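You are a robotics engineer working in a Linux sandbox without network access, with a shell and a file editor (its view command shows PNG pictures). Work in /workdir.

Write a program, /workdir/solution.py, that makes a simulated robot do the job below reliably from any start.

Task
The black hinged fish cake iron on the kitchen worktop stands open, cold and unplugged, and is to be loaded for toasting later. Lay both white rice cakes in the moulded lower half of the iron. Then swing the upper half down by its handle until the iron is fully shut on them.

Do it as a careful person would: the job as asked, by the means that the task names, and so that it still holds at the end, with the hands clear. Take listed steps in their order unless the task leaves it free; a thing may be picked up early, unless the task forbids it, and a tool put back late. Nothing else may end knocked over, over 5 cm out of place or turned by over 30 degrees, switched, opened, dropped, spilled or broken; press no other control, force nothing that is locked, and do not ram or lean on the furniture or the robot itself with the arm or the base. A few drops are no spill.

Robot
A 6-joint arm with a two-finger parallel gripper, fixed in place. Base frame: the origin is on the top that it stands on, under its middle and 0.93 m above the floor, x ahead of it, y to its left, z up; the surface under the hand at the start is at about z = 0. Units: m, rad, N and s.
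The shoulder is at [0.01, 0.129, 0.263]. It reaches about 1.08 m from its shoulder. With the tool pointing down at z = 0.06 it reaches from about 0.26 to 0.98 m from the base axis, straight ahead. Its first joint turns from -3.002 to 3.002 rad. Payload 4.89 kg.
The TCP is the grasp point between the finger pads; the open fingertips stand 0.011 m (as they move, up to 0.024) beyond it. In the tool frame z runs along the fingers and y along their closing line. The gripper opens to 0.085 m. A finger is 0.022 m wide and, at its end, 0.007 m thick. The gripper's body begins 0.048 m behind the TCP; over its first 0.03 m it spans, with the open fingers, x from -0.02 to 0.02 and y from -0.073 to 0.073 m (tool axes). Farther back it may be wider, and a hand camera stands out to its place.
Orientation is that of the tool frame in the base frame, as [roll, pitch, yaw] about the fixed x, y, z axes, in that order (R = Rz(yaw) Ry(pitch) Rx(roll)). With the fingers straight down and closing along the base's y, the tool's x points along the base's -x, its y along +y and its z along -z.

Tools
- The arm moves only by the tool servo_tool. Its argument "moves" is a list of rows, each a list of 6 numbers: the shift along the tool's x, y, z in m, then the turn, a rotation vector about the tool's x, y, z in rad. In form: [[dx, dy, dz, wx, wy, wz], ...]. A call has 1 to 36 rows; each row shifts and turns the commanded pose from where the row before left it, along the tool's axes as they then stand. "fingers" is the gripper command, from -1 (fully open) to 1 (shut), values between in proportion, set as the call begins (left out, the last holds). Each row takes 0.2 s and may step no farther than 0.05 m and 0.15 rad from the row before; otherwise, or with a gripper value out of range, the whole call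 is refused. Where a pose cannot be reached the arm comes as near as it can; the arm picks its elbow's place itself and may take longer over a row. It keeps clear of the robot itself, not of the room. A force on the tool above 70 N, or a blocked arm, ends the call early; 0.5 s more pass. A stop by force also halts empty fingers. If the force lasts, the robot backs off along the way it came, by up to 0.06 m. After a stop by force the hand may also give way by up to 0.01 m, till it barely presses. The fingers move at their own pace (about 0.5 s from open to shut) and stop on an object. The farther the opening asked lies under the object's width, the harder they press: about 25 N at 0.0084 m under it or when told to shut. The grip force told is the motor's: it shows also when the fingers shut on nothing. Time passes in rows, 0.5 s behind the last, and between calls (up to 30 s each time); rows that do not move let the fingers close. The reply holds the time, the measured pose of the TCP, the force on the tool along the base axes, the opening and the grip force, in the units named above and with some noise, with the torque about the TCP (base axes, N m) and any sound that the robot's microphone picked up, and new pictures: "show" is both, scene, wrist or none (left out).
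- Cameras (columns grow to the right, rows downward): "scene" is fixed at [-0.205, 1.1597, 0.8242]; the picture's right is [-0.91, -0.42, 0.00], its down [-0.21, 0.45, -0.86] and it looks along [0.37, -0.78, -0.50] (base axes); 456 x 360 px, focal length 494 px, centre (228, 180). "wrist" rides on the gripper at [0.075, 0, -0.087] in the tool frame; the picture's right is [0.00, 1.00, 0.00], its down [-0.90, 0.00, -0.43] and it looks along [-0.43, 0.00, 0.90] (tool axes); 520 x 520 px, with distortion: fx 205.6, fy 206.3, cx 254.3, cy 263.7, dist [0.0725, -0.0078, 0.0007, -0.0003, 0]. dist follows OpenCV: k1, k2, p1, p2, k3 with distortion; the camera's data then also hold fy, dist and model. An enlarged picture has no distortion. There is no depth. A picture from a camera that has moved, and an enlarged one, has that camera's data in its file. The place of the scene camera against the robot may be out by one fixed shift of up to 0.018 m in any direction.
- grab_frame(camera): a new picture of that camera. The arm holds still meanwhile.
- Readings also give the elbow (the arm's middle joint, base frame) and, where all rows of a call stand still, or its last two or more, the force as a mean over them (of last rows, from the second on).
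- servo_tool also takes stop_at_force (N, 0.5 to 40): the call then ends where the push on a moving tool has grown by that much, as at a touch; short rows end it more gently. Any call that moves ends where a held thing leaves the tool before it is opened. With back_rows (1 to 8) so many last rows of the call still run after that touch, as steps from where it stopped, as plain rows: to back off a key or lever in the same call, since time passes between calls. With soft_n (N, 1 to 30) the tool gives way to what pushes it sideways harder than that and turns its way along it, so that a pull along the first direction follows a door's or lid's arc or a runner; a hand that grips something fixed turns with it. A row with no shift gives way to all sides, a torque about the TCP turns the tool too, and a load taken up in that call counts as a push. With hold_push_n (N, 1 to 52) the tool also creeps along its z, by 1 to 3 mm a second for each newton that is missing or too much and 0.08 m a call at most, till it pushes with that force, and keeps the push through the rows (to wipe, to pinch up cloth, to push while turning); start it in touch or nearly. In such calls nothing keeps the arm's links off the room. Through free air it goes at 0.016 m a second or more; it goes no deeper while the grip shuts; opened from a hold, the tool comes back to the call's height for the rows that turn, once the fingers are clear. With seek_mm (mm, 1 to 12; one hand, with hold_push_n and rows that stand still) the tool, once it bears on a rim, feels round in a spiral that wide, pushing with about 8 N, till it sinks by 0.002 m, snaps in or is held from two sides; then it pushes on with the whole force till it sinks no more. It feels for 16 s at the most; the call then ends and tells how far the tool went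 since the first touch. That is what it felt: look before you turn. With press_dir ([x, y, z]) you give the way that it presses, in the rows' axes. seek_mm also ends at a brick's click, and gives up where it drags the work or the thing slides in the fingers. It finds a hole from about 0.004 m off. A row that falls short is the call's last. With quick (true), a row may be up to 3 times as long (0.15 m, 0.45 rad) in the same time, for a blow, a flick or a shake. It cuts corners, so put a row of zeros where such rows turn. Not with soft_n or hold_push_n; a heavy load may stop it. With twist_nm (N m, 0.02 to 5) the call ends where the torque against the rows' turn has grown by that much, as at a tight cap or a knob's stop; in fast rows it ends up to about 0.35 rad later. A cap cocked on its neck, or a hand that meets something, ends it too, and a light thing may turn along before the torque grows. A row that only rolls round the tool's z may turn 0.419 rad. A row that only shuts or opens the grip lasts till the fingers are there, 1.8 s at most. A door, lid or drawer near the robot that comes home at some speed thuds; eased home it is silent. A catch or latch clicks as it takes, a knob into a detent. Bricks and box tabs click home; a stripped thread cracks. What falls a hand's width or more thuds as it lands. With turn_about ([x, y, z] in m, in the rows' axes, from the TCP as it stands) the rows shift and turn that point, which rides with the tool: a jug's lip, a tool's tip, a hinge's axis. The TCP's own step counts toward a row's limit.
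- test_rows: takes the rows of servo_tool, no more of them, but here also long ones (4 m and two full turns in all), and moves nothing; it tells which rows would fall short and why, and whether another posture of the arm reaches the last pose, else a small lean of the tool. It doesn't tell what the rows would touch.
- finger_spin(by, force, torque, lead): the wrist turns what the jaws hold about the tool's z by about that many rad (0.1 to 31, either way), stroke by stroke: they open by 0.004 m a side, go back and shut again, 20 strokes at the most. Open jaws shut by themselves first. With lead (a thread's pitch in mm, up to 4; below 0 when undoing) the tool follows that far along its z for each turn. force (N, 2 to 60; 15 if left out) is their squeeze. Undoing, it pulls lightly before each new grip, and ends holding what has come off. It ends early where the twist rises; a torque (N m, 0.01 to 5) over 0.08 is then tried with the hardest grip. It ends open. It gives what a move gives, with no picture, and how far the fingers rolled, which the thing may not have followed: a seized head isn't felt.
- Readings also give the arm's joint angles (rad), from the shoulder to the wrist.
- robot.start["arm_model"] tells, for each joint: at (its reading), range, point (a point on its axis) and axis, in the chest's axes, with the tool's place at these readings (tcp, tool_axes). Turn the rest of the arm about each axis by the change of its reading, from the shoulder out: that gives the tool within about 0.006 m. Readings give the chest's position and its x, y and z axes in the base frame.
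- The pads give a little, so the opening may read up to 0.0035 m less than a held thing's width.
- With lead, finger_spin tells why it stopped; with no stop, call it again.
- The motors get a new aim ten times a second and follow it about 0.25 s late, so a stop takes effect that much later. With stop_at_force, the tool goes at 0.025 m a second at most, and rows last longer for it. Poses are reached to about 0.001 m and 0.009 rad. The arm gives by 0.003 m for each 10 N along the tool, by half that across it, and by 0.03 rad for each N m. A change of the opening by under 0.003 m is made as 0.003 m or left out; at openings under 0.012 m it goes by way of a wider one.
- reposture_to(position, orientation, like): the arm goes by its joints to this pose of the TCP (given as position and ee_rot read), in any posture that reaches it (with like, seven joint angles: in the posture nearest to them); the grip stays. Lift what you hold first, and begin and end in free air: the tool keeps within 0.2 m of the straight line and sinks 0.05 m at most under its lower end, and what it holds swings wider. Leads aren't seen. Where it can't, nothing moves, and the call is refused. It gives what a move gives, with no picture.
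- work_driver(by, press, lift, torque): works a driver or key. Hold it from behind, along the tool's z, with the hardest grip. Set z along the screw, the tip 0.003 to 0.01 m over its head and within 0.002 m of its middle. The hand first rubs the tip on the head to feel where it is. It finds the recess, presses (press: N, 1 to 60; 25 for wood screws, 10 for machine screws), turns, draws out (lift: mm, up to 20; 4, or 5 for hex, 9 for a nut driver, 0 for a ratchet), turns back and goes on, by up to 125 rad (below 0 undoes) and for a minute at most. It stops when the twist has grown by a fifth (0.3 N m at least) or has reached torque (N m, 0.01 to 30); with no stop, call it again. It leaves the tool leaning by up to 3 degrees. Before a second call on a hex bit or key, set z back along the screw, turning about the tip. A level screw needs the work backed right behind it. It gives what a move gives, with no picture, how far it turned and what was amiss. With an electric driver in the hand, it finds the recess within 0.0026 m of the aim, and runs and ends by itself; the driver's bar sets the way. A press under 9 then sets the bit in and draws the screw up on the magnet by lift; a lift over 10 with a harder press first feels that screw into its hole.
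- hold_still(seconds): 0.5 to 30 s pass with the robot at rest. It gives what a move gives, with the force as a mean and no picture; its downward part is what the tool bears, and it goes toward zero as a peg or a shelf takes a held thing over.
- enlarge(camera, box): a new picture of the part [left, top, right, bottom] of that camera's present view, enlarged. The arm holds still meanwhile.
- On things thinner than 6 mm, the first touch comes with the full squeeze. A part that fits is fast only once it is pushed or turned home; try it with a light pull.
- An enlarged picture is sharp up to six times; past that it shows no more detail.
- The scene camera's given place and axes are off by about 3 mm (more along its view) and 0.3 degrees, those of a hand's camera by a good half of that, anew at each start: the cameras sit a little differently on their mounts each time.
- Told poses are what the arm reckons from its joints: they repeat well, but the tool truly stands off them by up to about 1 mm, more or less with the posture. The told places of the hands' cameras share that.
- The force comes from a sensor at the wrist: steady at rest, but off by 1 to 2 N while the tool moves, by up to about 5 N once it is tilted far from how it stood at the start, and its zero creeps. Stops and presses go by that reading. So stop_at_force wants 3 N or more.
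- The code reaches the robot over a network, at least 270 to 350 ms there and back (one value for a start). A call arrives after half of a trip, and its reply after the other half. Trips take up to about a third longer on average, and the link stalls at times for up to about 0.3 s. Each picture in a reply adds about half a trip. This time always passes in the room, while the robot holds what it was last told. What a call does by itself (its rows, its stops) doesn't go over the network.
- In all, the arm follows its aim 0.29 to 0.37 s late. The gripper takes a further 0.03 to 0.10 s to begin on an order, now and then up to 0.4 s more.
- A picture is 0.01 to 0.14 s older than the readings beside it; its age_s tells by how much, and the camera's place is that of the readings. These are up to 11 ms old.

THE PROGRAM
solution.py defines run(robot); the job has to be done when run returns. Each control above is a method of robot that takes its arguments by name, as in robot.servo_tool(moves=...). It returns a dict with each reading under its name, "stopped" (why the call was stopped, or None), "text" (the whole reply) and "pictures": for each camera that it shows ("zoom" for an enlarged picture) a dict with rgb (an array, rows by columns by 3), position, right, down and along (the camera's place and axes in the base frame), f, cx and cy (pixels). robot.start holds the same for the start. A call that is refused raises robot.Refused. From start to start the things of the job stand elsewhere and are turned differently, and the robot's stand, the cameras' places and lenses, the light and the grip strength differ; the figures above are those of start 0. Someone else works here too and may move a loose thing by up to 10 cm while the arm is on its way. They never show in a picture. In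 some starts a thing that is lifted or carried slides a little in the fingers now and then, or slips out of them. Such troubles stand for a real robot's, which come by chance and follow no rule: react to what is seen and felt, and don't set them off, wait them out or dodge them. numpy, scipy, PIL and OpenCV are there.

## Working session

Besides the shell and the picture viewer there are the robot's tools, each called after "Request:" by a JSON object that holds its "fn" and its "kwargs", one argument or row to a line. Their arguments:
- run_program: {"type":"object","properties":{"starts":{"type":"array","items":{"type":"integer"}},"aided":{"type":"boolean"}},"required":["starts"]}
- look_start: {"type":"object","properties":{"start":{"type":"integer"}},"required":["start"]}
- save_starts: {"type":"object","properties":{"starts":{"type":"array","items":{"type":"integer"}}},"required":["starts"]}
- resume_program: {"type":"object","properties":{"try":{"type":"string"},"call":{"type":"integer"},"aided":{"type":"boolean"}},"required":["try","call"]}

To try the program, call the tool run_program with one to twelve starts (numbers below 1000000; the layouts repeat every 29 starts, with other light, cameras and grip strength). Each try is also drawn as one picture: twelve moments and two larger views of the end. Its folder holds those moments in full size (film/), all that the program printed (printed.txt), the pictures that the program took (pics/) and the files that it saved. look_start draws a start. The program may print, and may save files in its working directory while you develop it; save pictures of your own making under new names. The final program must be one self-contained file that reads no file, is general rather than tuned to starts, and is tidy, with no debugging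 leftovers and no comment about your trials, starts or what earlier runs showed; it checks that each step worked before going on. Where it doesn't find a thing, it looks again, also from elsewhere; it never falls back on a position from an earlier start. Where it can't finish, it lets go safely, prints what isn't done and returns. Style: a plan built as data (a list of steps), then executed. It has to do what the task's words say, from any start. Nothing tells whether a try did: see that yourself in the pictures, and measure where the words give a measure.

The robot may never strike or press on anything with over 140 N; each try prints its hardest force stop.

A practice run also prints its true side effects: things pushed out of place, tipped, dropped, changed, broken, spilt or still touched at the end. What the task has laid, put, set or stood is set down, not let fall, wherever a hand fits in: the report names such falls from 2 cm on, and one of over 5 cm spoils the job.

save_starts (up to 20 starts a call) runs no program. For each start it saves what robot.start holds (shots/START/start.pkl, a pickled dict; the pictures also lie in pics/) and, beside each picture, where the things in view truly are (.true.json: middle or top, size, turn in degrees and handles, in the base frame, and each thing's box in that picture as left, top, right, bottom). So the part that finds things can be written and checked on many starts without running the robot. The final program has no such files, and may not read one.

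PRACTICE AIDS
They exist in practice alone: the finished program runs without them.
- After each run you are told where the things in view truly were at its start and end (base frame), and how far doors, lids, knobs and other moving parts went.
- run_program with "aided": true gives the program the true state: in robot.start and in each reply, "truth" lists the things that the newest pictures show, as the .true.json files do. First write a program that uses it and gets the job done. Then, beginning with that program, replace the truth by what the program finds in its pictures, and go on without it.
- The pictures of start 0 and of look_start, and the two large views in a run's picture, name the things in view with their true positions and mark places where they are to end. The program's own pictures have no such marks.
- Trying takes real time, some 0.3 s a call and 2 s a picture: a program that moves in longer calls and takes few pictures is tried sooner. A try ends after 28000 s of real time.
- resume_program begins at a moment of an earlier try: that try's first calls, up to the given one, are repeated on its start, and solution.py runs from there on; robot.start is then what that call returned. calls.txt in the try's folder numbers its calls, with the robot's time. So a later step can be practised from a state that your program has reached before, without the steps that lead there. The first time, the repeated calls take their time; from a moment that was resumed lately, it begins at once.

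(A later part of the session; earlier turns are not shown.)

Request:
{"fn": "run_program", "kwargs": {
  "starts": [30,41,40,6,20,23,24,27],
  "aided": true
}}

```text
start 30: the program ran to its end; ended at 168 s after 68 calls; force stops 0; side effects: none; picture: runs/012_start30/film.png
truly, at the start (base frame, m): rice cake middle [0.304, 0.445, 0.008], turned -135.0 degrees; fish cake iron top [0.247, 0.29, 0.038], turned -135.0 degrees; rice cake middle [0.39, 0.404, 0.008], turned -95.0 degrees; fish cake iron lid middle [0.333, 0.205, 0.168], turned to 100.0 degrees (shut 0.0, open 100.0); kettle lid middle [0.504, 0.306, 0.174], turned -135.0 degrees; fish cake iron middle [0.24, 0.297, 0.035], turned -135.0 degrees; electric kettle middle [0.5, 0.302, 0.092], turned -135.0 degrees; fish cake iron bake button middle [0.129, 0.323, 0.042], slid to -0.0 (shut 0.0, open 0.003); kettle base cord middle [0.516, 0.418, 0.008]; electric kettle switch middle [0.556, 0.358, 0.029], turned to 0.1 degrees (shut 0.0, open 18.0); fish cake iron cord middle [0.4, 0.215, 0.03]; kettle base middle [0.504, 0.306, 0.006], turned -135.0 degrees
truly, at the end (base frame, m): rice cake middle [0.226, 0.312, 0.046], turned 64.0 degrees; fish cake iron top [0.247, 0.29, 0.038], turned -135.0 degrees; rice cake middle [0.272, 0.265, 0.046], turned -134.0 degrees; fish cake iron lid middle [0.243, 0.294, 0.078], turned to -0.0 degrees (shut 0.0, open 100.0); fish cake iron middle [0.24, 0.297, 0.035], turned -135.0 degrees; fish cake iron bake button middle [0.129, 0.323, 0.042], slid to -0.0 (shut 0.0, open 0.003); kettle lid middle [0.504, 0.306, 0.174], turned -135.0 degrees; electric kettle middle [0.5, 0.302, 0.092], turned -135.0 degrees; kettle base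 cord middle [0.516, 0.418, 0.008]; fish cake iron cord middle [0.4, 0.215, 0.03]; kettle base middle [0.504, 0.306, 0.006], turned -135.0 degrees; electric kettle switch middle [0.556, 0.358, 0.029], turned to 0.1 degrees (shut 0.0, open 18.0); fish cake iron plug middle [0.445, 0.177, 0.015], turned -135.0 degrees; kettle base plug middle [0.626, 0.322, 0.01], turned 45.0 degrees; toaster oven door middle [0.364, 0.05, 0.123], turned to -0.0 degrees (shut 0.0, open 88.0)
truly, parts that move: fish cake iron lid turns from 0 (shut) to 100 (open) degrees: 100 at the start, -0 to 100 on the way, -0 at the end; fish cake iron bake button slides from 0 (shut) to 3 (open) mm: -0 at the start, -0 to -0 on the way, -0 at the end; electric kettle switch turns from 0 (shut) to 18 (open) degrees: 0.1 at the start, 0.1 to 0.1 on the way, 0.1 at the end; toaster oven door turns from 0 (shut) to 88 (open) degrees: -0 at the start, -0 to -0 on the way, -0 at the end; toaster oven heat dial turns from 0 (shut) to 210 (open) degrees: 0 at the start, 0 to 0 on the way, 0 at the end; toaster oven timer dial turns from 0 (shut) to 270 (open) degrees: 0 at the start, 0 to 0 on the way, 0 at the end; toaster oven crumb tray slides from 0 (shut) to 150 (open) mm: 0 at the start, 0 to 0 on the way, 0 at the end
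done: find the open iron and both rice cakes
done: lay the first rice cake in the mould
done: lay the second rice cake in the mould
done: swing the lid shut by its handle and take the hand clear

start 41: the program ran to its end; ended at 241 s after 101 calls; force stops 0; side effects: none; picture: runs/012_start41/film.png
truly, at the start (base frame, m): rice cake middle [0.405, 0.398, 0.008], turned -83.0 degrees; fish cake iron top [0.247, 0.29, 0.038], turned -135.0 degrees; rice cake middle [0.308, 0.443, 0.008], turned -2.0 degrees; fish cake iron lid middle [0.333, 0.205, 0.168], turned to 100.0 degrees (shut 0.0, open 100.0); kettle lid middle [0.504, 0.306, 0.174], turned -135.0 degrees; fish cake iron middle [0.24, 0.297, 0.035], turned -135.0 degrees; electric kettle middle [0.5, 0.302, 0.092], turned -135.0 degrees; fish cake iron bake button middle [0.129, 0.323, 0.042], slid to -0.0 (shut 0.0, open 0.003); kettle base cord middle [0.516, 0.418, 0.008]; electric kettle switch middle [0.556, 0.358, 0.029], turned to 0.1 degrees (shut 0.0, open 18.0); fish cake iron cord middle [0.4, 0.215, 0.03]; kettle base middle [0.504, 0.306, 0.006], turned -135.0 degrees
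truly, at the end (base frame, m): rice cake middle [0.272, 0.266, 0.046], turned -135.0 degrees; fish cake iron top [0.247, 0.29, 0.038], turned -135.0 degrees; rice cake middle [0.224, 0.315, 0.046], turned 45.0 degrees; fish cake iron lid middle [0.244, 0.294, 0.078], turned to -0.0 degrees (shut 0.0, open 100.0); fish cake iron middle [0.24, 0.297, 0.035], turned -135.0 degrees; fish cake iron bake button middle [0.129, 0.323, 0.042], slid to -0.0 (shut 0.0, open 0.003); kettle lid middle [0.504, 0.306, 0.174], turned -135.0 degrees; electric kettle middle [0.5, 0.302, 0.092], turned -135.0 degrees; kettle base cord middle [0.516, 0.418, 0.008]; fish cake iron cord middle [0.4, 0.215, 0.03]; kettle base middle [0.504, 0.306, 0.006], turned -135.0 degrees; electric kettle switch middle [0.556, 0.358, 0.029], turned to 0.1 degrees (shut 0.0, open 18.0); fish cake iron plug middle [0.445, 0.177, 0.015], turned -135.0 degrees; kettle base plug middle [0.626, 0.322, 0.01], turned 45.0 degrees; toaster oven door middle [0.364, 0.05, 0.123], turned to -0.0 degrees (shut 0.0, open 88.0)
truly, parts that move: fish cake iron lid turns from 0 (shut) to 100 (open) degrees: 100 at the start, -0 to 100 on the way, -0 at the end; fish cake iron bake button slides from 0 (shut) to 3 (open) mm: -0 at the start, -0 to -0 on the way, -0 at the end; electric kettle switch turns from 0 (shut) to 18 (open) degrees: 0.1 at the start, 0.1 to 0.1 on the way, 0.1 at the end; toaster oven door turns from 0 (shut) to 88 (open) degrees: -0 at the start, -0 to -0 on the way, -0 at the end; toaster oven heat dial turns from 0 (shut) to 210 (open) degrees: 0 at the start, 0 to 0 on the way, 0 at the end; toaster oven timer dial turns from 0 (shut) to 270 (open) degrees: 0 at the start, 0 to 0 on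 the way, 0 at the end; toaster oven crumb tray slides from 0 (shut) to 150 (open) mm: 0 at the start, 0 to 0 on the way, 0 at the end
done: find the open iron and both rice cakes
done: lay the first rice cake in the mould
  trouble: the rice cake slipped out
done: lay the second rice cake in the mould
done: swing the lid shut by its handle and take the hand clear

start 40: the program ran to its end; ended at 186 s after 98 calls; force stops 0; side effects: none; picture: runs/012_start40/film.png
truly, at the start (base frame, m): rice cake middle [0.387, 0.364, 0.008], turned -142.0 degrees; fish cake iron top [0.247, 0.29, 0.038], turned -135.0 degrees; rice cake middle [0.293, 0.456, 0.008], turned 161.0 degrees; fish cake iron lid middle [0.333, 0.205, 0.168], turned to 100.0 degrees (shut 0.0, open 100.0); left wall cupboard door middle [0.467, 0.171, 0.76], turned to 0.0 degrees (shut 0.0, open 92.0); kettle lid middle [0.504, 0.306, 0.174], turned -135.0 degrees
truly, at the end (base frame, m): rice cake middle [0.383, 0.357, 0.008], turned -141.0 degrees; fish cake iron top [0.247, 0.29, 0.038], turned -135.0 degrees; rice cake middle [0.215, 0.321, 0.046], turned -135.0 degrees; fish cake iron lid middle [0.333, 0.205, 0.168], turned to 100.0 degrees (shut 0.0, open 100.0); kettle lid middle [0.504, 0.306, 0.174], turned -135.0 degrees; electric kettle middle [0.5, 0.302, 0.092], turned -135.0 degrees; fish cake iron cord middle [0.4, 0.215, 0.03]; fish cake iron middle [0.24, 0.297, 0.035], turned -135.0 degrees; kettle base middle [0.504, 0.306, 0.006], turned -135.0 degrees; electric kettle switch middle [0.556, 0.358, 0.029], turned to 0.1 degrees (shut 0.0, open 18.0); kettle base cord middle [0.516, 0.418, 0.008]; fish cake iron bake button middle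 [0.129, 0.323, 0.042], slid to -0.0 (shut 0.0, open 0.003); toaster oven door middle [0.364, 0.05, 0.123], turned to -0.0 degrees (shut 0.0, open 88.0); kettle base plug middle [0.626, 0.322, 0.01], turned 45.0 degrees; straw basket middle [0.648, 0.142, 0.078], turned -135.0 degrees; toaster oven crumb tray middle [0.427, -0.022, 0.023], slid to 0.0 (shut 0.0, open 0.15)
truly, parts that move: fish cake iron lid turns from 0 (shut) to 100 (open) degrees: 100 at the start, 100 to 100 on the way, 100 at the end; left wall cupboard door turns from 0 (shut) to 92 (open) degrees: 0 at the start, 0 to 0 on the way, 0 at the end; fish cake iron bake button slides from 0 (shut) to 3 (open) mm: -0 at the start, -0 to -0 on the way, -0 at the end; toaster oven door turns from 0 (shut) to 88 (open) degrees: -0 at the start, -0 to -0 on the way, -0 at the end; electric kettle switch turns from 0 (shut) to 18 (open) degrees: 0.1 at the start, 0.1 to 0.1 on the way, 0.1 at the end; toaster oven heat dial turns from 0 (shut) to 210 (open) degrees: 0 at the start, 0 to 0 on the way, 0 at the end; toaster oven timer dial turns from 0 (shut) to 270 (open) degrees: 0 at the start, 0 to 0 on the way, 0 at the end; toaster oven crumb tray slides from 0 (shut) to 150 (open) mm: 0 at the start, 0 to 0 on the way, 0 at the end
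done: find the open iron and both rice cakes
done: lay the first rice cake in the mould
  trouble: the fingers found no rice cake
  trouble: the fingers found no rice cake
  trouble: there is no room to move a rice cake
  trouble: there is no room to move a rice cake
  trouble: there is no room to move a rice cake
  trouble: there is no room to move a rice cake
  trouble: there is no room to move a rice cake
  trouble: there is no room to move a rice cake
NOT done: lay the second rice cake in the mould; swing the lid shut by its handle and take the hand clear

start 6: the program ran to its end; ended at 238 s after 101 calls; force stops 0; side effects: none; picture: runs/012_start6/film.png
truly, at the start (base frame, m): rice cake middle [0.409, 0.38, 0.008], turned 150.0 degrees; fish cake iron top [0.247, 0.29, 0.038], turned -135.0 degrees; rice cake middle [0.327, 0.523, 0.008], turned 42.0 degrees; fish cake iron lid middle [0.333, 0.205, 0.168], turned to 100.0 degrees (shut 0.0, open 100.0); kettle lid middle [0.504, 0.306, 0.174], turned -135.0 degrees; fish cake iron bake button middle [0.129, 0.323, 0.042], slid to -0.0 (shut 0.0, open 0.003)
truly, at the end (base frame, m): rice cake middle [0.355, 0.436, 0.008], turned 149.0 degrees; fish cake iron top [0.247, 0.29, 0.038], turned -135.0 degrees; rice cake middle [0.328, 0.524, 0.008], turned 41.0 degrees; fish cake iron lid middle [0.333, 0.205, 0.168], turned to 100.0 degrees (shut 0.0, open 100.0); kettle lid middle [0.504, 0.306, 0.174], turned -135.0 degrees; kettle base cord middle [0.516, 0.418, 0.008]; fish cake iron middle [0.24, 0.297, 0.035], turned -135.0 degrees; electric kettle middle [0.5, 0.302, 0.092], turned -135.0 degrees; electric kettle switch middle [0.556, 0.358, 0.029], turned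 to 0.1 degrees (shut 0.0, open 18.0); fish cake iron bake button middle [0.129, 0.323, 0.042], slid to -0.0 (shut 0.0, open 0.003); kettle base middle [0.504, 0.306, 0.006], turned -135.0 degrees; fish cake iron cord middle [0.4, 0.215, 0.03]; fish cake iron plug middle [0.445, 0.177, 0.015], turned -135.0 degrees; kettle base plug middle [0.626, 0.322, 0.01], turned 45.0 degrees; toaster oven door middle [0.364, 0.05, 0.123], turned to -0.0 degrees (shut 0.0, open 88.0)
truly, parts that move: fish cake iron lid turns from 0 (shut) to 100 (open) degrees: 100 at the start, 100 to 100 on the way, 100 at the end; fish cake iron bake button slides from 0 (shut) to 3 (open) mm: -0 at the start, -0 to -0 on the way, -0 at the end; toaster oven door turns from 0 (shut) to 88 (open) degrees: -0 at the start, -0 to -0 on the way, -0 at the end; electric kettle switch turns from 0 (shut) to 18 (open) degrees: 0.1 at the start, 0.1 to 0.1 on the way, 0.1 at the end; toaster oven heat dial turns from 0 (shut) to 210 (open) degrees: 0 at the start, 0 to 0 on the way, 0 at the end; toaster oven timer dial turns from 0 (shut) to 270 (open) degrees: 0 at the start, 0 to 0 on the way, 0 at the end; toaster oven crumb tray slides from 0 (shut) to 150 (open) mm: 0 at the start, 0 to 0 on the way, 0 at the end
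done: find the open iron and both rice cakes
  trouble: the rice cake is no longer where it was seen
  trouble: the rice cake slipped out
  trouble: the rice cake is no longer where it was seen
  trouble: the rice cake is no longer where it was seen
  trouble: the rice cake is no longer where it was seen
  trouble: the rice cake is no longer where it was seen
  trouble: the rice cake is no longer where it was seen
  trouble: the rice cake is no longer where it was seen
NOT done: lay the first rice cake in the mould; lay the second rice cake in the mould; swing the lid shut by its handle and take the hand clear

start 20: the program ran to its end; ended at 139 s after 64 calls; force stops 0; side effects: none; picture: runs/012_start20/film.png
truly, at the start (base frame, m): rice cake middle [0.331, 0.409, 0.008], turned 111.0 degrees; fish cake iron top [0.247, 0.29, 0.038], turned -135.0 degrees; rice cake middle [0.373, 0.556, 0.008], turned -10.0 degrees; fish cake iron lid middle [0.333, 0.205, 0.168], turned to 100.0 degrees (shut 0.0, open 100.0); kettle lid middle [0.504, 0.306, 0.174], turned -135.0 degrees; toaster oven door middle [0.364, 0.05, 0.123], turned to -0.0 degrees (shut 0.0, open 88.0); fish cake iron cord middle [0.4, 0.215, 0.03]; fish cake iron middle [0.24, 0.297, 0.035], turned -135.0 degrees; electric kettle middle [0.5, 0.302, 0.092], turned -135.0 degrees; fish cake iron bake button middle [0.129, 0.323, 0.042], slid to -0.0 (shut 0.0, open 0.003); toaster oven heat dial middle [0.228, -0.074, 0.16], turned to 0.0 degrees (shut 0.0, open 210.0); kettle base middle [0.504, 0.306, 0.006], turned -135.0 degrees; left wall cupboard door middle [0.467, 0.171, 0.76], turned to 0.0 degrees (shut 0.0, open 92.0); electric kettle switch middle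 [0.556, 0.358, 0.029], turned to 0.1 degrees (shut 0.0, open 18.0); kettle base cord middle [0.516, 0.418, 0.008]
truly, at the end (base frame, m): rice cake middle [0.273, 0.266, 0.046], turned -136.0 degrees; fish cake iron top [0.247, 0.29, 0.038], turned -135.0 degrees; rice cake middle [0.218, 0.318, 0.046], turned 46.0 degrees; fish cake iron lid middle [0.243, 0.294, 0.078], turned to -0.0 degrees (shut 0.0, open 100.0); fish cake iron middle [0.24, 0.297, 0.035], turned -135.0 degrees; fish cake iron bake button middle [0.129, 0.323, 0.042], slid to -0.0 (shut 0.0, open 0.003); kettle lid middle [0.504, 0.306, 0.174], turned -135.0 degrees; electric kettle middle [0.5, 0.302, 0.092], turned -135.0 degrees; kettle base cord middle [0.516, 0.418, 0.008]; fish cake iron cord middle [0.4, 0.215, 0.03]; kettle base middle [0.504, 0.306, 0.006], turned -135.0 degrees; electric kettle switch middle [0.556, 0.358, 0.029], turned to 0.1 degrees (shut 0.0, open 18.0); fish cake iron plug middle [0.445, 0.177, 0.015], turned -135.0 degrees; kettle base plug middle [0.626, 0.322, 0.01], turned 45.0 degrees; toaster oven door middle [0.364, 0.05, 0.123], turned to -0.0 degrees (shut 0.0, open 88.0)
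truly, parts that move: fish cake iron lid turns from 0 (shut) to 100 (open) degrees: 100 at the start, -0 to 100 on the way, -0 at the end; toaster oven door turns from 0 (shut) to 88 (open) degrees: -0 at the start, -0 to -0 on the way, -0 at the end; fish cake iron bake button slides from 0 (shut) to 3 (open) mm: -0 at the start, -0 to -0 on the way, -0 at the end; toaster oven heat dial turns from 0 (shut) to 210 (open) degrees: 0 at the start, 0 to 0 on the way, 0 at the end; left wall cupboard door turns from 0 (shut) to 92 (open) degrees: 0 at the start, 0 to 0 on the way, 0 at the end; electric kettle switch turns from 0 (shut) to 18 (open) degrees: 0.1 at the start, 0.1 to 0.1 on the way, 0.1 at the end; toaster oven timer dial turns from 0 (shut) to 270 (open) degrees: 0 at the start, 0 to 0 on the way, 0 at the end; toaster oven crumb tray slides from 0 (shut) to 150 (open) mm: 0 at the start, 0 to 0 on the way, 0 at the end
done: find the open iron and both rice cakes
done: lay the first rice cake in the mould
done: lay the second rice cake in the mould
done: swing the lid shut by its handle and take the hand clear

start 23: the program ran to its end; ended at 247 s after 120 calls; force stops 0; side effects: rice cake was let fall 3 cm into its place; picture: runs/012_start23/film.png
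truly, at the start (base frame, m): rice cake middle [0.304, 0.445, 0.008], turned -135.0 degrees; fish cake iron top [0.247, 0.29, 0.038], turned -135.0 degrees; rice cake middle [0.36, 0.545, 0.008], turned 107.0 degrees; fish cake iron lid middle [0.333, 0.205, 0.168], turned to 100.0 degrees (shut 0.0, open 100.0); kettle lid middle [0.504, 0.306, 0.174], turned -135.0 degrees; toaster oven door middle [0.364, 0.05, 0.123], turned to -0.0 degrees (shut 0.0, open 88.0); fish cake iron cord middle [0.4, 0.215, 0.03]; fish cake iron middle [0.24, 0.297, 0.035], turned -135.0 degrees; electric kettle middle [0.5, 0.302, 0.092], turned -135.0 degrees; fish cake iron bake button middle [0.129, 0.323, 0.042], slid to -0.0 (shut 0.0, open 0.003); kettle base middle [0.504, 0.306, 0.006], turned -135.0 degrees; toaster oven heat dial middle [0.228, -0.074, 0.16], turned to 0.0 degrees (shut 0.0, open 210.0); electric kettle switch middle [0.556, 0.358, 0.029], turned to 0.1 degrees (shut 0.0, open 18.0); left wall cupboard door middle [0.467, 0.171, 0.76], turned to 0.0 degrees (shut 0.0, open 92.0); kettle base cord middle [0.516, 0.418, 0.008]
truly, at the end (base frame, m): rice cake middle [0.354, 0.447, 0.019], turned 88.0 degrees; fish cake iron top [0.247, 0.29, 0.038], turned -135.0 degrees; rice cake middle [0.225, 0.313, 0.046], turned 45.0 degrees; fish cake iron lid middle [0.333, 0.205, 0.168], turned to 100.0 degrees (shut 0.0, open 100.0); kettle lid middle [0.504, 0.306, 0.174], turned -135.0 degrees; fish cake iron middle [0.24, 0.297, 0.035], turned -135.0 degrees; electric kettle middle [0.5, 0.302, 0.092], turned -135.0 degrees; kettle base cord middle [0.516, 0.418, 0.008]; electric kettle switch middle [0.556, 0.358, 0.029], turned to 0.1 degrees (shut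 0.0, open 18.0); fish cake iron bake button middle [0.129, 0.323, 0.042], slid to -0.0 (shut 0.0, open 0.003); kettle base middle [0.504, 0.306, 0.006], turned -135.0 degrees; fish cake iron cord middle [0.4, 0.215, 0.03]; fish cake iron plug middle [0.445, 0.177, 0.015], turned -135.0 degrees; kettle base plug middle [0.626, 0.322, 0.01], turned 45.0 degrees; toaster oven door middle [0.364, 0.05, 0.123], turned to -0.0 degrees (shut 0.0, open 88.0)
truly, parts that move: fish cake iron lid turns from 0 (shut) to 100 (open) degrees: 100 at the start, 100 to 100 on the way, 100 at the end; toaster oven door turns from 0 (shut) to 88 (open) degrees: -0 at the start, -0 to -0 on the way, -0 at the end; fish cake iron bake button slides from 0 (shut) to 3 (open) mm: -0 at the start, -0 to -0 on the way, -0 at the end; toaster oven heat dial turns from 0 (shut) to 210 (open) degrees: 0 at the start, 0 to 0 on the way, 0 at the end; electric kettle switch turns from 0 (shut) to 18 (open) degrees: 0.1 at the start, 0.1 to 0.1 on the way, 0.1 at the end; left wall cupboard door turns from 0 (shut) to 92 (open) degrees: 0 at the start, 0 to 0 on the way, 0 at the end; toaster oven timer dial turns from 0 (shut) to 270 (open) degrees: 0 at the start, 0 to 0 on the way, 0 at the end; toaster oven crumb tray slides from 0 (shut) to 150 (open) mm: 0 at the start, 0 to 0 on the way, 0 at the end
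done: find the open iron and both rice cakes
  trouble: the rice cake slipped out
done: lay the first rice cake in the mould
  trouble: the rice cake slipped out
  trouble: the rice cake slipped out
  trouble: the rice cake slipped out
  trouble: there is no room to move a rice cake
  trouble: there is no room to move a rice cake
  trouble: there is no room to move a rice cake
  trouble: there is no room to move a rice cake
  trouble: there is no room to move a rice cake
NOT done: lay the second rice cake in the mould; swing the lid shut by its handle and take the hand clear

start 24: the program ran to its end; ended at 149 s after 62 calls; force stops 0; side effects: none; picture: runs/012_start24/film.png
truly, at the start (base frame, m): rice cake middle [0.342, 0.427, 0.008], turned -131.0 degrees; fish cake iron top [0.247, 0.29, 0.038], turned -135.0 degrees; rice cake middle [0.327, 0.519, 0.008], turned -162.0 degrees; fish cake iron lid middle [0.333, 0.205, 0.168], turned to 100.0 degrees (shut 0.0, open 100.0); kettle lid middle [0.504, 0.306, 0.174], turned -135.0 degrees; toaster oven door middle [0.364, 0.05, 0.123], turned to -0.0 degrees (shut 0.0, open 88.0); fish cake iron cord middle [0.4, 0.215, 0.03]; fish cake iron middle [0.24, 0.297, 0.035], turned -135.0 degrees; electric kettle middle [0.5, 0.302, 0.092], turned -135.0 degrees; fish cake iron bake button middle [0.129, 0.323, 0.042], slid to -0.0 (shut 0.0, open 0.003); toaster oven heat dial middle [0.228, -0.074, 0.16], turned to 0.0 degrees (shut 0.0, open 210.0); kettle base middle [0.504, 0.306, 0.006], turned -135.0 degrees; electric kettle switch middle [0.556, 0.358, 0.029], turned to 0.1 degrees (shut 0.0, open 18.0); left wall cupboard door middle [0.467, 0.171, 0.76], turned to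 0.0 degrees (shut 0.0, open 92.0); kettle base cord middle [0.516, 0.418, 0.008]
truly, at the end (base frame, m): rice cake middle [0.225, 0.315, 0.046], turned -134.0 degrees; fish cake iron top [0.247, 0.29, 0.038], turned -135.0 degrees; rice cake middle [0.273, 0.267, 0.046], turned -134.0 degrees; fish cake iron lid middle [0.243, 0.294, 0.078], turned to -0.0 degrees (shut 0.0, open 100.0); fish cake iron middle [0.24, 0.297, 0.035], turned -135.0 degrees; fish cake iron bake button middle [0.129, 0.323, 0.042], slid to -0.0 (shut 0.0, open 0.003); kettle lid middle [0.504, 0.306, 0.174], turned -135.0 degrees; electric kettle middle [0.5, 0.302, 0.092], turned -135.0 degrees; kettle base cord middle [0.516, 0.418, 0.008]; fish cake iron cord middle [0.4, 0.215, 0.03]; kettle base middle [0.504, 0.306, 0.006], turned -135.0 degrees; electric kettle switch middle [0.556, 0.358, 0.029], turned to 0.1 degrees (shut 0.0, open 18.0); fish cake iron plug middle [0.445, 0.177, 0.015], turned -135.0 degrees; kettle base plug middle [0.626, 0.322, 0.01], turned 45.0 degrees; toaster oven door middle [0.364, 0.05, 0.123], turned to -0.0 degrees (shut 0.0, open 88.0)
truly, parts that move: fish cake iron lid turns from 0 (shut) to 100 (open) degrees: 100 at the start, -0 to 100 on the way, -0 at the end; toaster oven door turns from 0 (shut) to 88 (open) degrees: -0 at the start, -0 to -0 on the way, -0 at the end; fish cake iron bake button slides from 0 (shut) to 3 (open) mm: -0 at the start, -0 to -0 on the way, -0 at the end; toaster oven heat dial turns from 0 (shut) to 210 (open) degrees: 0 at the start, 0 to 0 on the way, 0 at the end; electric kettle switch turns from 0 (shut) to 18 (open) degrees: 0.1 at the start, 0.1 to 0.1 on the way, 0.1 at the end; left wall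 cupboard door turns from 0 (shut) to 92 (open) degrees: 0 at the start, 0 to 0 on the way, 0 at the end; toaster oven timer dial turns from 0 (shut) to 270 (open) degrees: 0 at the start, 0 to 0 on the way, 0 at the end; toaster oven crumb tray slides from 0 (shut) to 150 (open) mm: 0 at the start, 0 to 0 on the way, 0 at the end
done: find the open iron and both rice cakes
done: lay the first rice cake in the mould
done: lay the second rice cake in the mould
done: swing the lid shut by its handle and take the hand clear

start 27: the program ran to its end; ended at 183 s after 77 calls; force stops 0; side effects: none; picture: runs/012_start27/film.png
truly, at the start (base frame, m): rice cake middle [0.312, 0.441, 0.008], turned 52.0 degrees; fish cake iron top [0.247, 0.29, 0.038], turned -135.0 degrees; rice cake middle [0.373, 0.552, 0.008], turned 142.0 degrees; fish cake iron lid middle [0.333, 0.205, 0.168], turned to 100.0 degrees (shut 0.0, open 100.0); kettle lid middle [0.504, 0.306, 0.174], turned -135.0 degrees; electric kettle middle [0.5, 0.302, 0.092], turned -135.0 degrees; left wall cupboard door middle [0.467, 0.171, 0.76], turned to 0.0 degrees (shut 0.0, open 92.0); toaster oven door middle [0.364, 0.05, 0.123], turned to -0.0 degrees (shut 0.0, open 88.0); fish cake iron cord middle [0.4, 0.215, 0.03]; fish cake iron middle [0.24, 0.297, 0.035], turned -135.0 degrees; fish cake iron plug middle [0.445, 0.177, 0.015], turned -135.0 degrees; kettle base middle [0.504, 0.306, 0.006], turned -135.0 degrees; electric kettle switch middle [0.556, 0.358, 0.029], turned to 0.1 degrees (shut 0.0, open 18.0); fish cake iron bake button middle [0.129, 0.323, 0.042], slid to -0.0 (shut 0.0, open 0.003)
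truly, at the end (base frame, m): rice cake middle [0.274, 0.264, 0.046], turned -135.0 degrees; fish cake iron top [0.247, 0.29, 0.038], turned -135.0 degrees; fish cake iron lid middle [0.243, 0.293, 0.078], turned to -0.0 degrees (shut 0.0, open 100.0); fish cake iron middle [0.24, 0.297, 0.035], turned -135.0 degrees; fish cake iron bake button middle [0.129, 0.322, 0.042], slid to -0.0 (shut 0.0, open 0.003); kettle lid middle [0.504, 0.306, 0.174], turned -135.0 degrees; electric kettle middle [0.5, 0.302, 0.092], turned -135.0 degrees; kettle base cord middle [0.516, 0.418, 0.008]; fish cake iron cord middle [0.4, 0.215, 0.03]; kettle base middle [0.504, 0.306, 0.006], turned -135.0 degrees; electric kettle switch middle [0.556, 0.358, 0.029], turned to 0.1 degrees (shut 0.0, open 18.0); fish cake iron plug middle [0.445, 0.177, 0.015], turned -135.0 degrees; kettle base plug middle [0.626, 0.322, 0.01], turned 45.0 degrees; toaster oven door middle [0.364, 0.05, 0.123], turned to -0.0 degrees (shut 0.0, open 88.0)
truly, parts that move: fish cake iron lid turns from 0 (shut) to 100 (open) degrees: 100 at the start, -0 to 100 on the way, -0 at the end; left wall cupboard door turns from 0 (shut) to 92 (open) degrees: 0 at the start, 0 to 0 on the way, 0 at the end; toaster oven door turns from 0 (shut) to 88 (open) degrees: -0 at the start, -0 to -0 on the way, -0 at the end; electric kettle switch turns from 0 (shut) to 18 (open) degrees: 0.1 at the start, 0.1 to 0.1 on the way, 0.1 at the end; fish cake iron bake button slides from 0 (shut) to 3 (open) mm: -0 at the start, -0 to -0 on the way, -0 at the end; toaster oven heat dial turns from 0 (shut) to 210 (open) degrees: 0 at the start, 0 to 0 on the way, 0 at the end; toaster oven timer dial turns from 0 (shut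) to 270 (open) degrees: 0 at the start, 0 to 0 on the way, 0 at the end; toaster oven crumb tray slides from 0 (shut) to 150 (open) mm: 0 at the start, 0 to 0 on the way, 0 at the end
done: find the open iron and both rice cakes
done: lay the first rice cake in the mould
  trouble: the rice cake slipped out
done: lay the second rice cake in the mould
done: swing the lid shut by its handle and take the hand clear
```

```bash
cd /workdir && wc -l parts/*.py && cat parts/a_head.py parts/b_arm.py
```

```text
  137 parts/a_head.py
  157 parts/b_arm.py
  386 parts/c_see.py
  231 parts/d_plan.py
  250 parts/e_job.py
   49 parts/exp1.py
   25 parts/exp2.py
   19 parts/exp3.py
   52 parts/z_dev.py
 1306 total
"""Lay two rice cakes in the open fish cake iron, then shut it by its handle.

Poses are 4 x 4 matrices in the base frame. The iron's own frame lies on the
worktop under the middle of the mould: x to the iron's front, y along its hinge.
A cake's frame has x along its length, y along its width, z through it.
"""
import contextlib
import copy
import functools
import itertools
from collections import namedtuple

import cv2
import numpy as np
from scipy import ndimage
from scipy.spatial.transform import Rotation

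X, Y, Z = np.eye(3)
CUBE = np.array(list(itertools.product((-1, 0, 1), repeat=3)))

# Shapes and sizes of the things (m).
CAKE_HALF = np.array([0.030, 0.020, 0.008])
CAKE_ROUNDING = 0.003
MOULD_FLOOR = 0.038
MOULD_HALF = 0.070
FISH_X = 0.034                                # the two fish lie this far before and behind the middle
MARKS = np.array([[0.1085, -0.0710, 0.041],    # red lamp
                  [0.1085, -0.0560, 0.041],    # green lamp
                  [0.1075, 0.0600, 0.045]])    # label on the button
HINGE = np.array([-0.095, 0.0, 0.070])
HANDLE = np.array([0.218, 0.0, 0.012])        # the bar's middle, in the lid's frame
HANDLE_RADIUS = 0.007
FULL_OPENING = 0.085


class Trouble(Exception):
    """A step did not work out this time."""


def require(condition, complaint):
    if not condition:
        raise Trouble(complaint)


# ---------------------------------------------------------------- geometry

def pose(position=(0, 0, 0), axes=np.eye(3)):
    result = np.eye(4)
    result[:3, :3], result[:3, 3] = axes, position
    return result


def turn(axis, angle):
    return cv2.Rodrigues(np.asarray(axis, float) * angle)[0]


def turn_vector(axes):
    return Rotation.from_matrix(axes).as_rotvec()


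def unit(v):
    return v / np.linalg.norm(v, axis=-1, keepdims=True)


def carry(frame, points):
    """Points given in a frame, in the frame's parent."""
    return np.asarray(points) @ frame[:3, :3].T + frame[:3, 3]


def local(frame, points):
    return (np.asarray(points) - frame[:3, 3]) @ frame[:3, :3]


def shifted(frame, shift):
    return pose(frame[:3, 3] + shift, frame[:3, :3])


def gap(a, b):
    """Distance and angle between two poses."""
    return (np.linalg.norm(a[:3, 3] - b[:3, 3]),
            np.linalg.norm(turn_vector(a[:3, :3].T @ b[:3, :3])))


def line(a, b, step, angle_step=0.12):
    """Poses on the straight way from a (left out) to b."""
    distance, angle = gap(a, b)
    count = max(1, int(np.ceil(max(distance / step, angle / angle_step))))
    spin = turn_vector(a[:3, :3].T @ b[:3, :3])
    return [pose(a[:3, 3] + t * (b[:3, 3] - a[:3, 3]), a[:3, :3] @ turn(spin, t))
            for t in np.arange(1, count + 1) / count]


class Box(namedtuple("Box", "frame half rounding", defaults=(0.0,))):
    @classmethod
    def spanning(cls, frame, x, y, z, rounding=0.0):
        low, high = np.array([x, y, z], float).T
        return cls(frame @ pose((low + high) / 2), (high - low) / 2, rounding)

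    def distance(self, points):
        beyond = np.abs(local(self.frame, points)) - self.half
        return np.linalg.norm(np.maximum(beyond, 0), axis=-1) + np.minimum(beyond.max(-1), 0)


def cake_box(cake):
    return Box(cake, CAKE_HALF, CAKE_ROUNDING)


def underside(cake):
    return cake[2, 3] - np.abs(cake[2, :3]) @ CAKE_HALF


def is_laid(iron, cake):
    """Whether a cake lies flat on the mould's floor, in its front or its rear half."""
    corners = local(iron, carry(cake, CUBE * (CAKE_HALF - CAKE_ROUNDING)))
    flat = abs(cake[2, 2]) > np.cos(np.radians(9)) and abs(underside(cake) - MOULD_FLOOR) < 0.007
    in_one_half = corners[:, 0].min() > -0.012 or corners[:, 0].max() < 0.012
    return flat and in_one_half and np.abs(corners[:, :2]).max() < MOULD_HALF + 0.002


def lid_frame(iron, angle):
    return iron @ pose(HINGE, turn(Y, -angle))


def iron_solids(iron, angle):
    """Boxes that enclose the iron, with its lid at this angle."""
    lid, inner, outer = lid_frame(iron, angle), MOULD_HALF, 0.090
    return [
        Box.spanning(iron, (-0.105, 0.125), (-0.1, 0.1), (0, MOULD_FLOOR)),
        Box.spanning(iron, (outer, 0.125), (-0.1, 0.1), (0, 0.046)),
        Box.spanning(iron, (inner, outer), (-outer, outer), (0, 0.066)),
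        Box.spanning(iron, (-0.105, -inner), (-outer, outer), (0, 0.070)),
        Box.spanning(iron, (-outer, outer), (inner, outer), (0, 0.066)),
        Box.spanning(iron, (-outer, outer), (-outer, -inner), (0, 0.066)),
        Box.spanning(lid, (0.0, 0.188), (-0.1, 0.1), (-0.004, 0.030)),
        Box.spanning(lid, (0.188, 0.226), (-0.052, 0.052), (0.005, 0.019)),
    ]


# ---------------------------------------------------------------- the robot

def tip_reach(opening):
    """How far the fingertips stand beyond the TCP; they swing on links."""
    return np.sqrt(0.0575 ** 2 - (opening / 2 - 0.0057) ** 2) - 0.033


def finger_command(opening):
    return float(np.clip(1 - 2 * opening / FULL_OPENING, -1, 1))


@functools.lru_cache(maxsize=32)
def hand_balls(opening):
    """The gripper and its camera as rows of (x, y, z, radius) in the tool frame."""
    tip, half = tip_reach(opening), opening / 2
    finger = [(x, half + 0.004, tip - back, 0.004)
              for x in (-0.008, 0, 0.008) for back in (0.004, 0.011, 0.018)]
    finger += [(x, half + out, tip - back, radius) for x in (-0.006, 0.006)
               for out, back, radius in ((0.006, 0.026, 0.007), (0.010, 0.036, 0.009),
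                                         (0.022, 0.050, 0.010))]
    finger += [(x, y, z, 0.012) for x in (-0.008, 0.008)
               for y, z in ((0.047 + half / 3, -0.060), (0.050 + half / 5, -0.080),
                            (0.015 + half / 2, -0.050))]
    body = [(0, 0, -0.075, 0.028), (0, 0, -0.105, 0.044), (0, 0, -0.145, 0.046),
            (0.050, 0, -0.120, 0.022), (0.080, 0, -0.098, 0.032)]
    return np.array(finger + [(x, -y, z, r) for x, y, z, r in finger] + body)


class Kinematics:
    def __init__(self, start):
        model = start["arm_model"]
        chest = pose(start["chest position"], np.transpose(start["chest axes"]))
        self.used = [i for i, axis in enumerate(model["axis"]) if np.any(axis)]
        self.zero = np.array(model["at"])[self.used]
        self.low, self.high = np.array(model["range"])[self.used].T
        points = carry(chest, np.array(model["point"])[self.used])
        axes = unit(np.array(model["axis"])[self.used]) @ chest[:3, :3].T
        self.lines = np.stack([np.c_[points, np.ones(len(points))], np.c_[axes, np.zeros(len(axes))]], -1)
        self.twists = np.zeros((len(axes), 4, 4))
        self.twists[:, :3, :3] = np.cross(np.eye(3), axes[:, None])
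        self.twists[:, :3, 3] = np.cross(points, axes)
        tool_axes = Rotation.from_matrix(np.transpose(model["tool_axes"])).as_matrix()
        self.tool = chest @ pose(model["tcp"], tool_axes)

    def forward(self, joints):
        """The tool's pose, and a point and the direction of each joint's axis."""
        angles = (joints - self.zero)[:, None, None]
        spins = np.eye(4) + np.sin(angles) * self.twists + (1 - np.cos(angles)) * self.twists @ self.twists
        frames = np.array(list(itertools.accumulate(spins, np.matmul)))
        lines = frames @ self.lines
        return frames[-1] @ self.tool, lines[:, :3, 0], lines[:, :3, 1]

    def inverse(self, target, joints):
        """Joint angles for a tool pose, in the posture of the given ones; or None."""
        joints = np.array(joints)
        for _ in range(25):
            tool, points, axes = self.forward(joints)
            error = np.concatenate([target[:3, 3] - tool[:3, 3],
                                    cv2.Rodrigues(target[:3, :3] @ tool[:3, :3].T)[0][:, 0]])
            if np.abs(error).max() < 1e-4:
                joints[-1] = (joints[-1] + np.pi) % (2 * np.pi) - np.pi
                inside = (joints > self.low + 0.05) & (joints < self.high - 0.05)
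                return joints if inside.all() else None
            jacobian = np.hstack([np.cross(axes, tool[:3, 3] - points), axes]).T
            step = np.linalg.solve(jacobian.T @ jacobian + 1e-6 * np.eye(len(joints)), jacobian.T @ error)
            joints += step / max(1, np.abs(step[:-1]).max() / 0.5)
        return None

    def link_balls(self, joints):
        """The forearm and the wrist as rows of (x, y, z, radius)."""
        tool, points, axes = self.forward(joints)
        elbow, first, second = points[2:5]
        centre = second + axes[4] * ((tool[:3, 3] - second) @ axes[4])
        links = [(elbow, first, 0.066, 14), (first, second, 0.056, 6), (second, centre, 0.056, 5),
                 (centre, centre + 0.07 * tool[:3, 2], 0.052, 4)]
        return np.vstack([[*a, radius] + np.outer(np.arange(count) / (count - 1), [*(b - a), 0])
                          for a, b, radius, count in links])


class Arm:
    """Moves the robot through lists of tool poses and keeps its latest readings."""

    def __init__(self, robot):
        self.robot = robot
        self.kinematics = Kinematics(robot.start)
        self.reading = robot.start
        self.aim = self.tool

    @property
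    def tool(self):
        axes = Rotation.from_euler("xyz", self.reading["ee_rot"]).as_matrix()
        return pose(self.reading["position"], axes)

    @property
    def joints(self):
        return np.array(self.reading["joint angles"])[self.kinematics.used]

    @property
    def opening(self):
        return self.reading["width"]

    @property
    def squeeze(self):
        return self.reading["grip_force"]

    def rows(self, poses):
        steps = [np.linalg.inv(a) @ b for a, b in zip([self.aim] + poses, poses)]
        return [np.r_[s[:3, 3], turn_vector(s[:3, :3])].tolist() for s in steps]

    def can_follow(self, poses):
        sparse = poses[::-int(np.ceil(len(poses) / 36))][::-1]
        return "fall short" not in self.robot.test_rows(moves=self.rows(sparse))["text"]

    def follow(self, poses, **options):
        """Go through the poses; False if a touch, a loss or a limit ended the move early."""
        poses = line(self.aim, poses[0], 0.048, 0.14) + poses[1:]
        for first in range(0, len(poses), 36):
            part = poses[first:first + 36]
            self.reading = self.robot.servo_tool(moves=self.rows(part), **options)
            distance, angle = gap(self.tool, part[-1])
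            log("follow", len(part), options, np.round([distance, angle], 4), self.reading["text"])
            on_aim = not self.reading["stopped"] and distance < 0.0025 and angle < 0.02
            self.aim = part[-1] if on_aim else self.tool
            if self.reading["stopped"] or distance > 0.01 or angle > 0.06:
                return False
        return True

    def straight(self, target, step=0.02, **options):
        return self.follow(line(self.aim, target, step), **options)

    def set_fingers(self, opening):
        self.reading = self.robot.servo_tool(moves=[[0.0] * 6] * 4,
                                             fingers=finger_command(opening))
        log("fingers", round(opening, 4), self.reading["text"])
        if self.reading["stopped"]:
            self.reading = self.robot.hold_still(seconds=0.5)
            self.aim = self.tool

    def view(self, camera="wrist"):
        picture = self.robot.grab_frame(camera=camera)["pictures"][camera]
        return View(picture, self.body())

    def close_up(self, camera, view, middle, half):
        """An enlarged view of a place, of which this camera has just given a whole view."""
        size = np.array(view.light.shape[::-1])
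        reach = np.minimum(half / view.pixel_size(middle) * size / size.min(), size / 2)
        centre = np.clip(np.nan_to_num(view.pixels(middle)), reach, size - reach)
        box = np.r_[centre - reach, centre + reach].astype(int).tolist()
        return View(self.robot.enlarge(camera=camera, box=box)["pictures"]["zoom"], self.body())

    def body(self):
        """The hand and the forearm as balls, where they now are."""
        hand = hand_balls(self.opening)
        return np.vstack([np.c_[carry(self.tool, hand[:, :3]), hand[:, 3]],
                          self.kinematics.link_balls(self.joints)])
```

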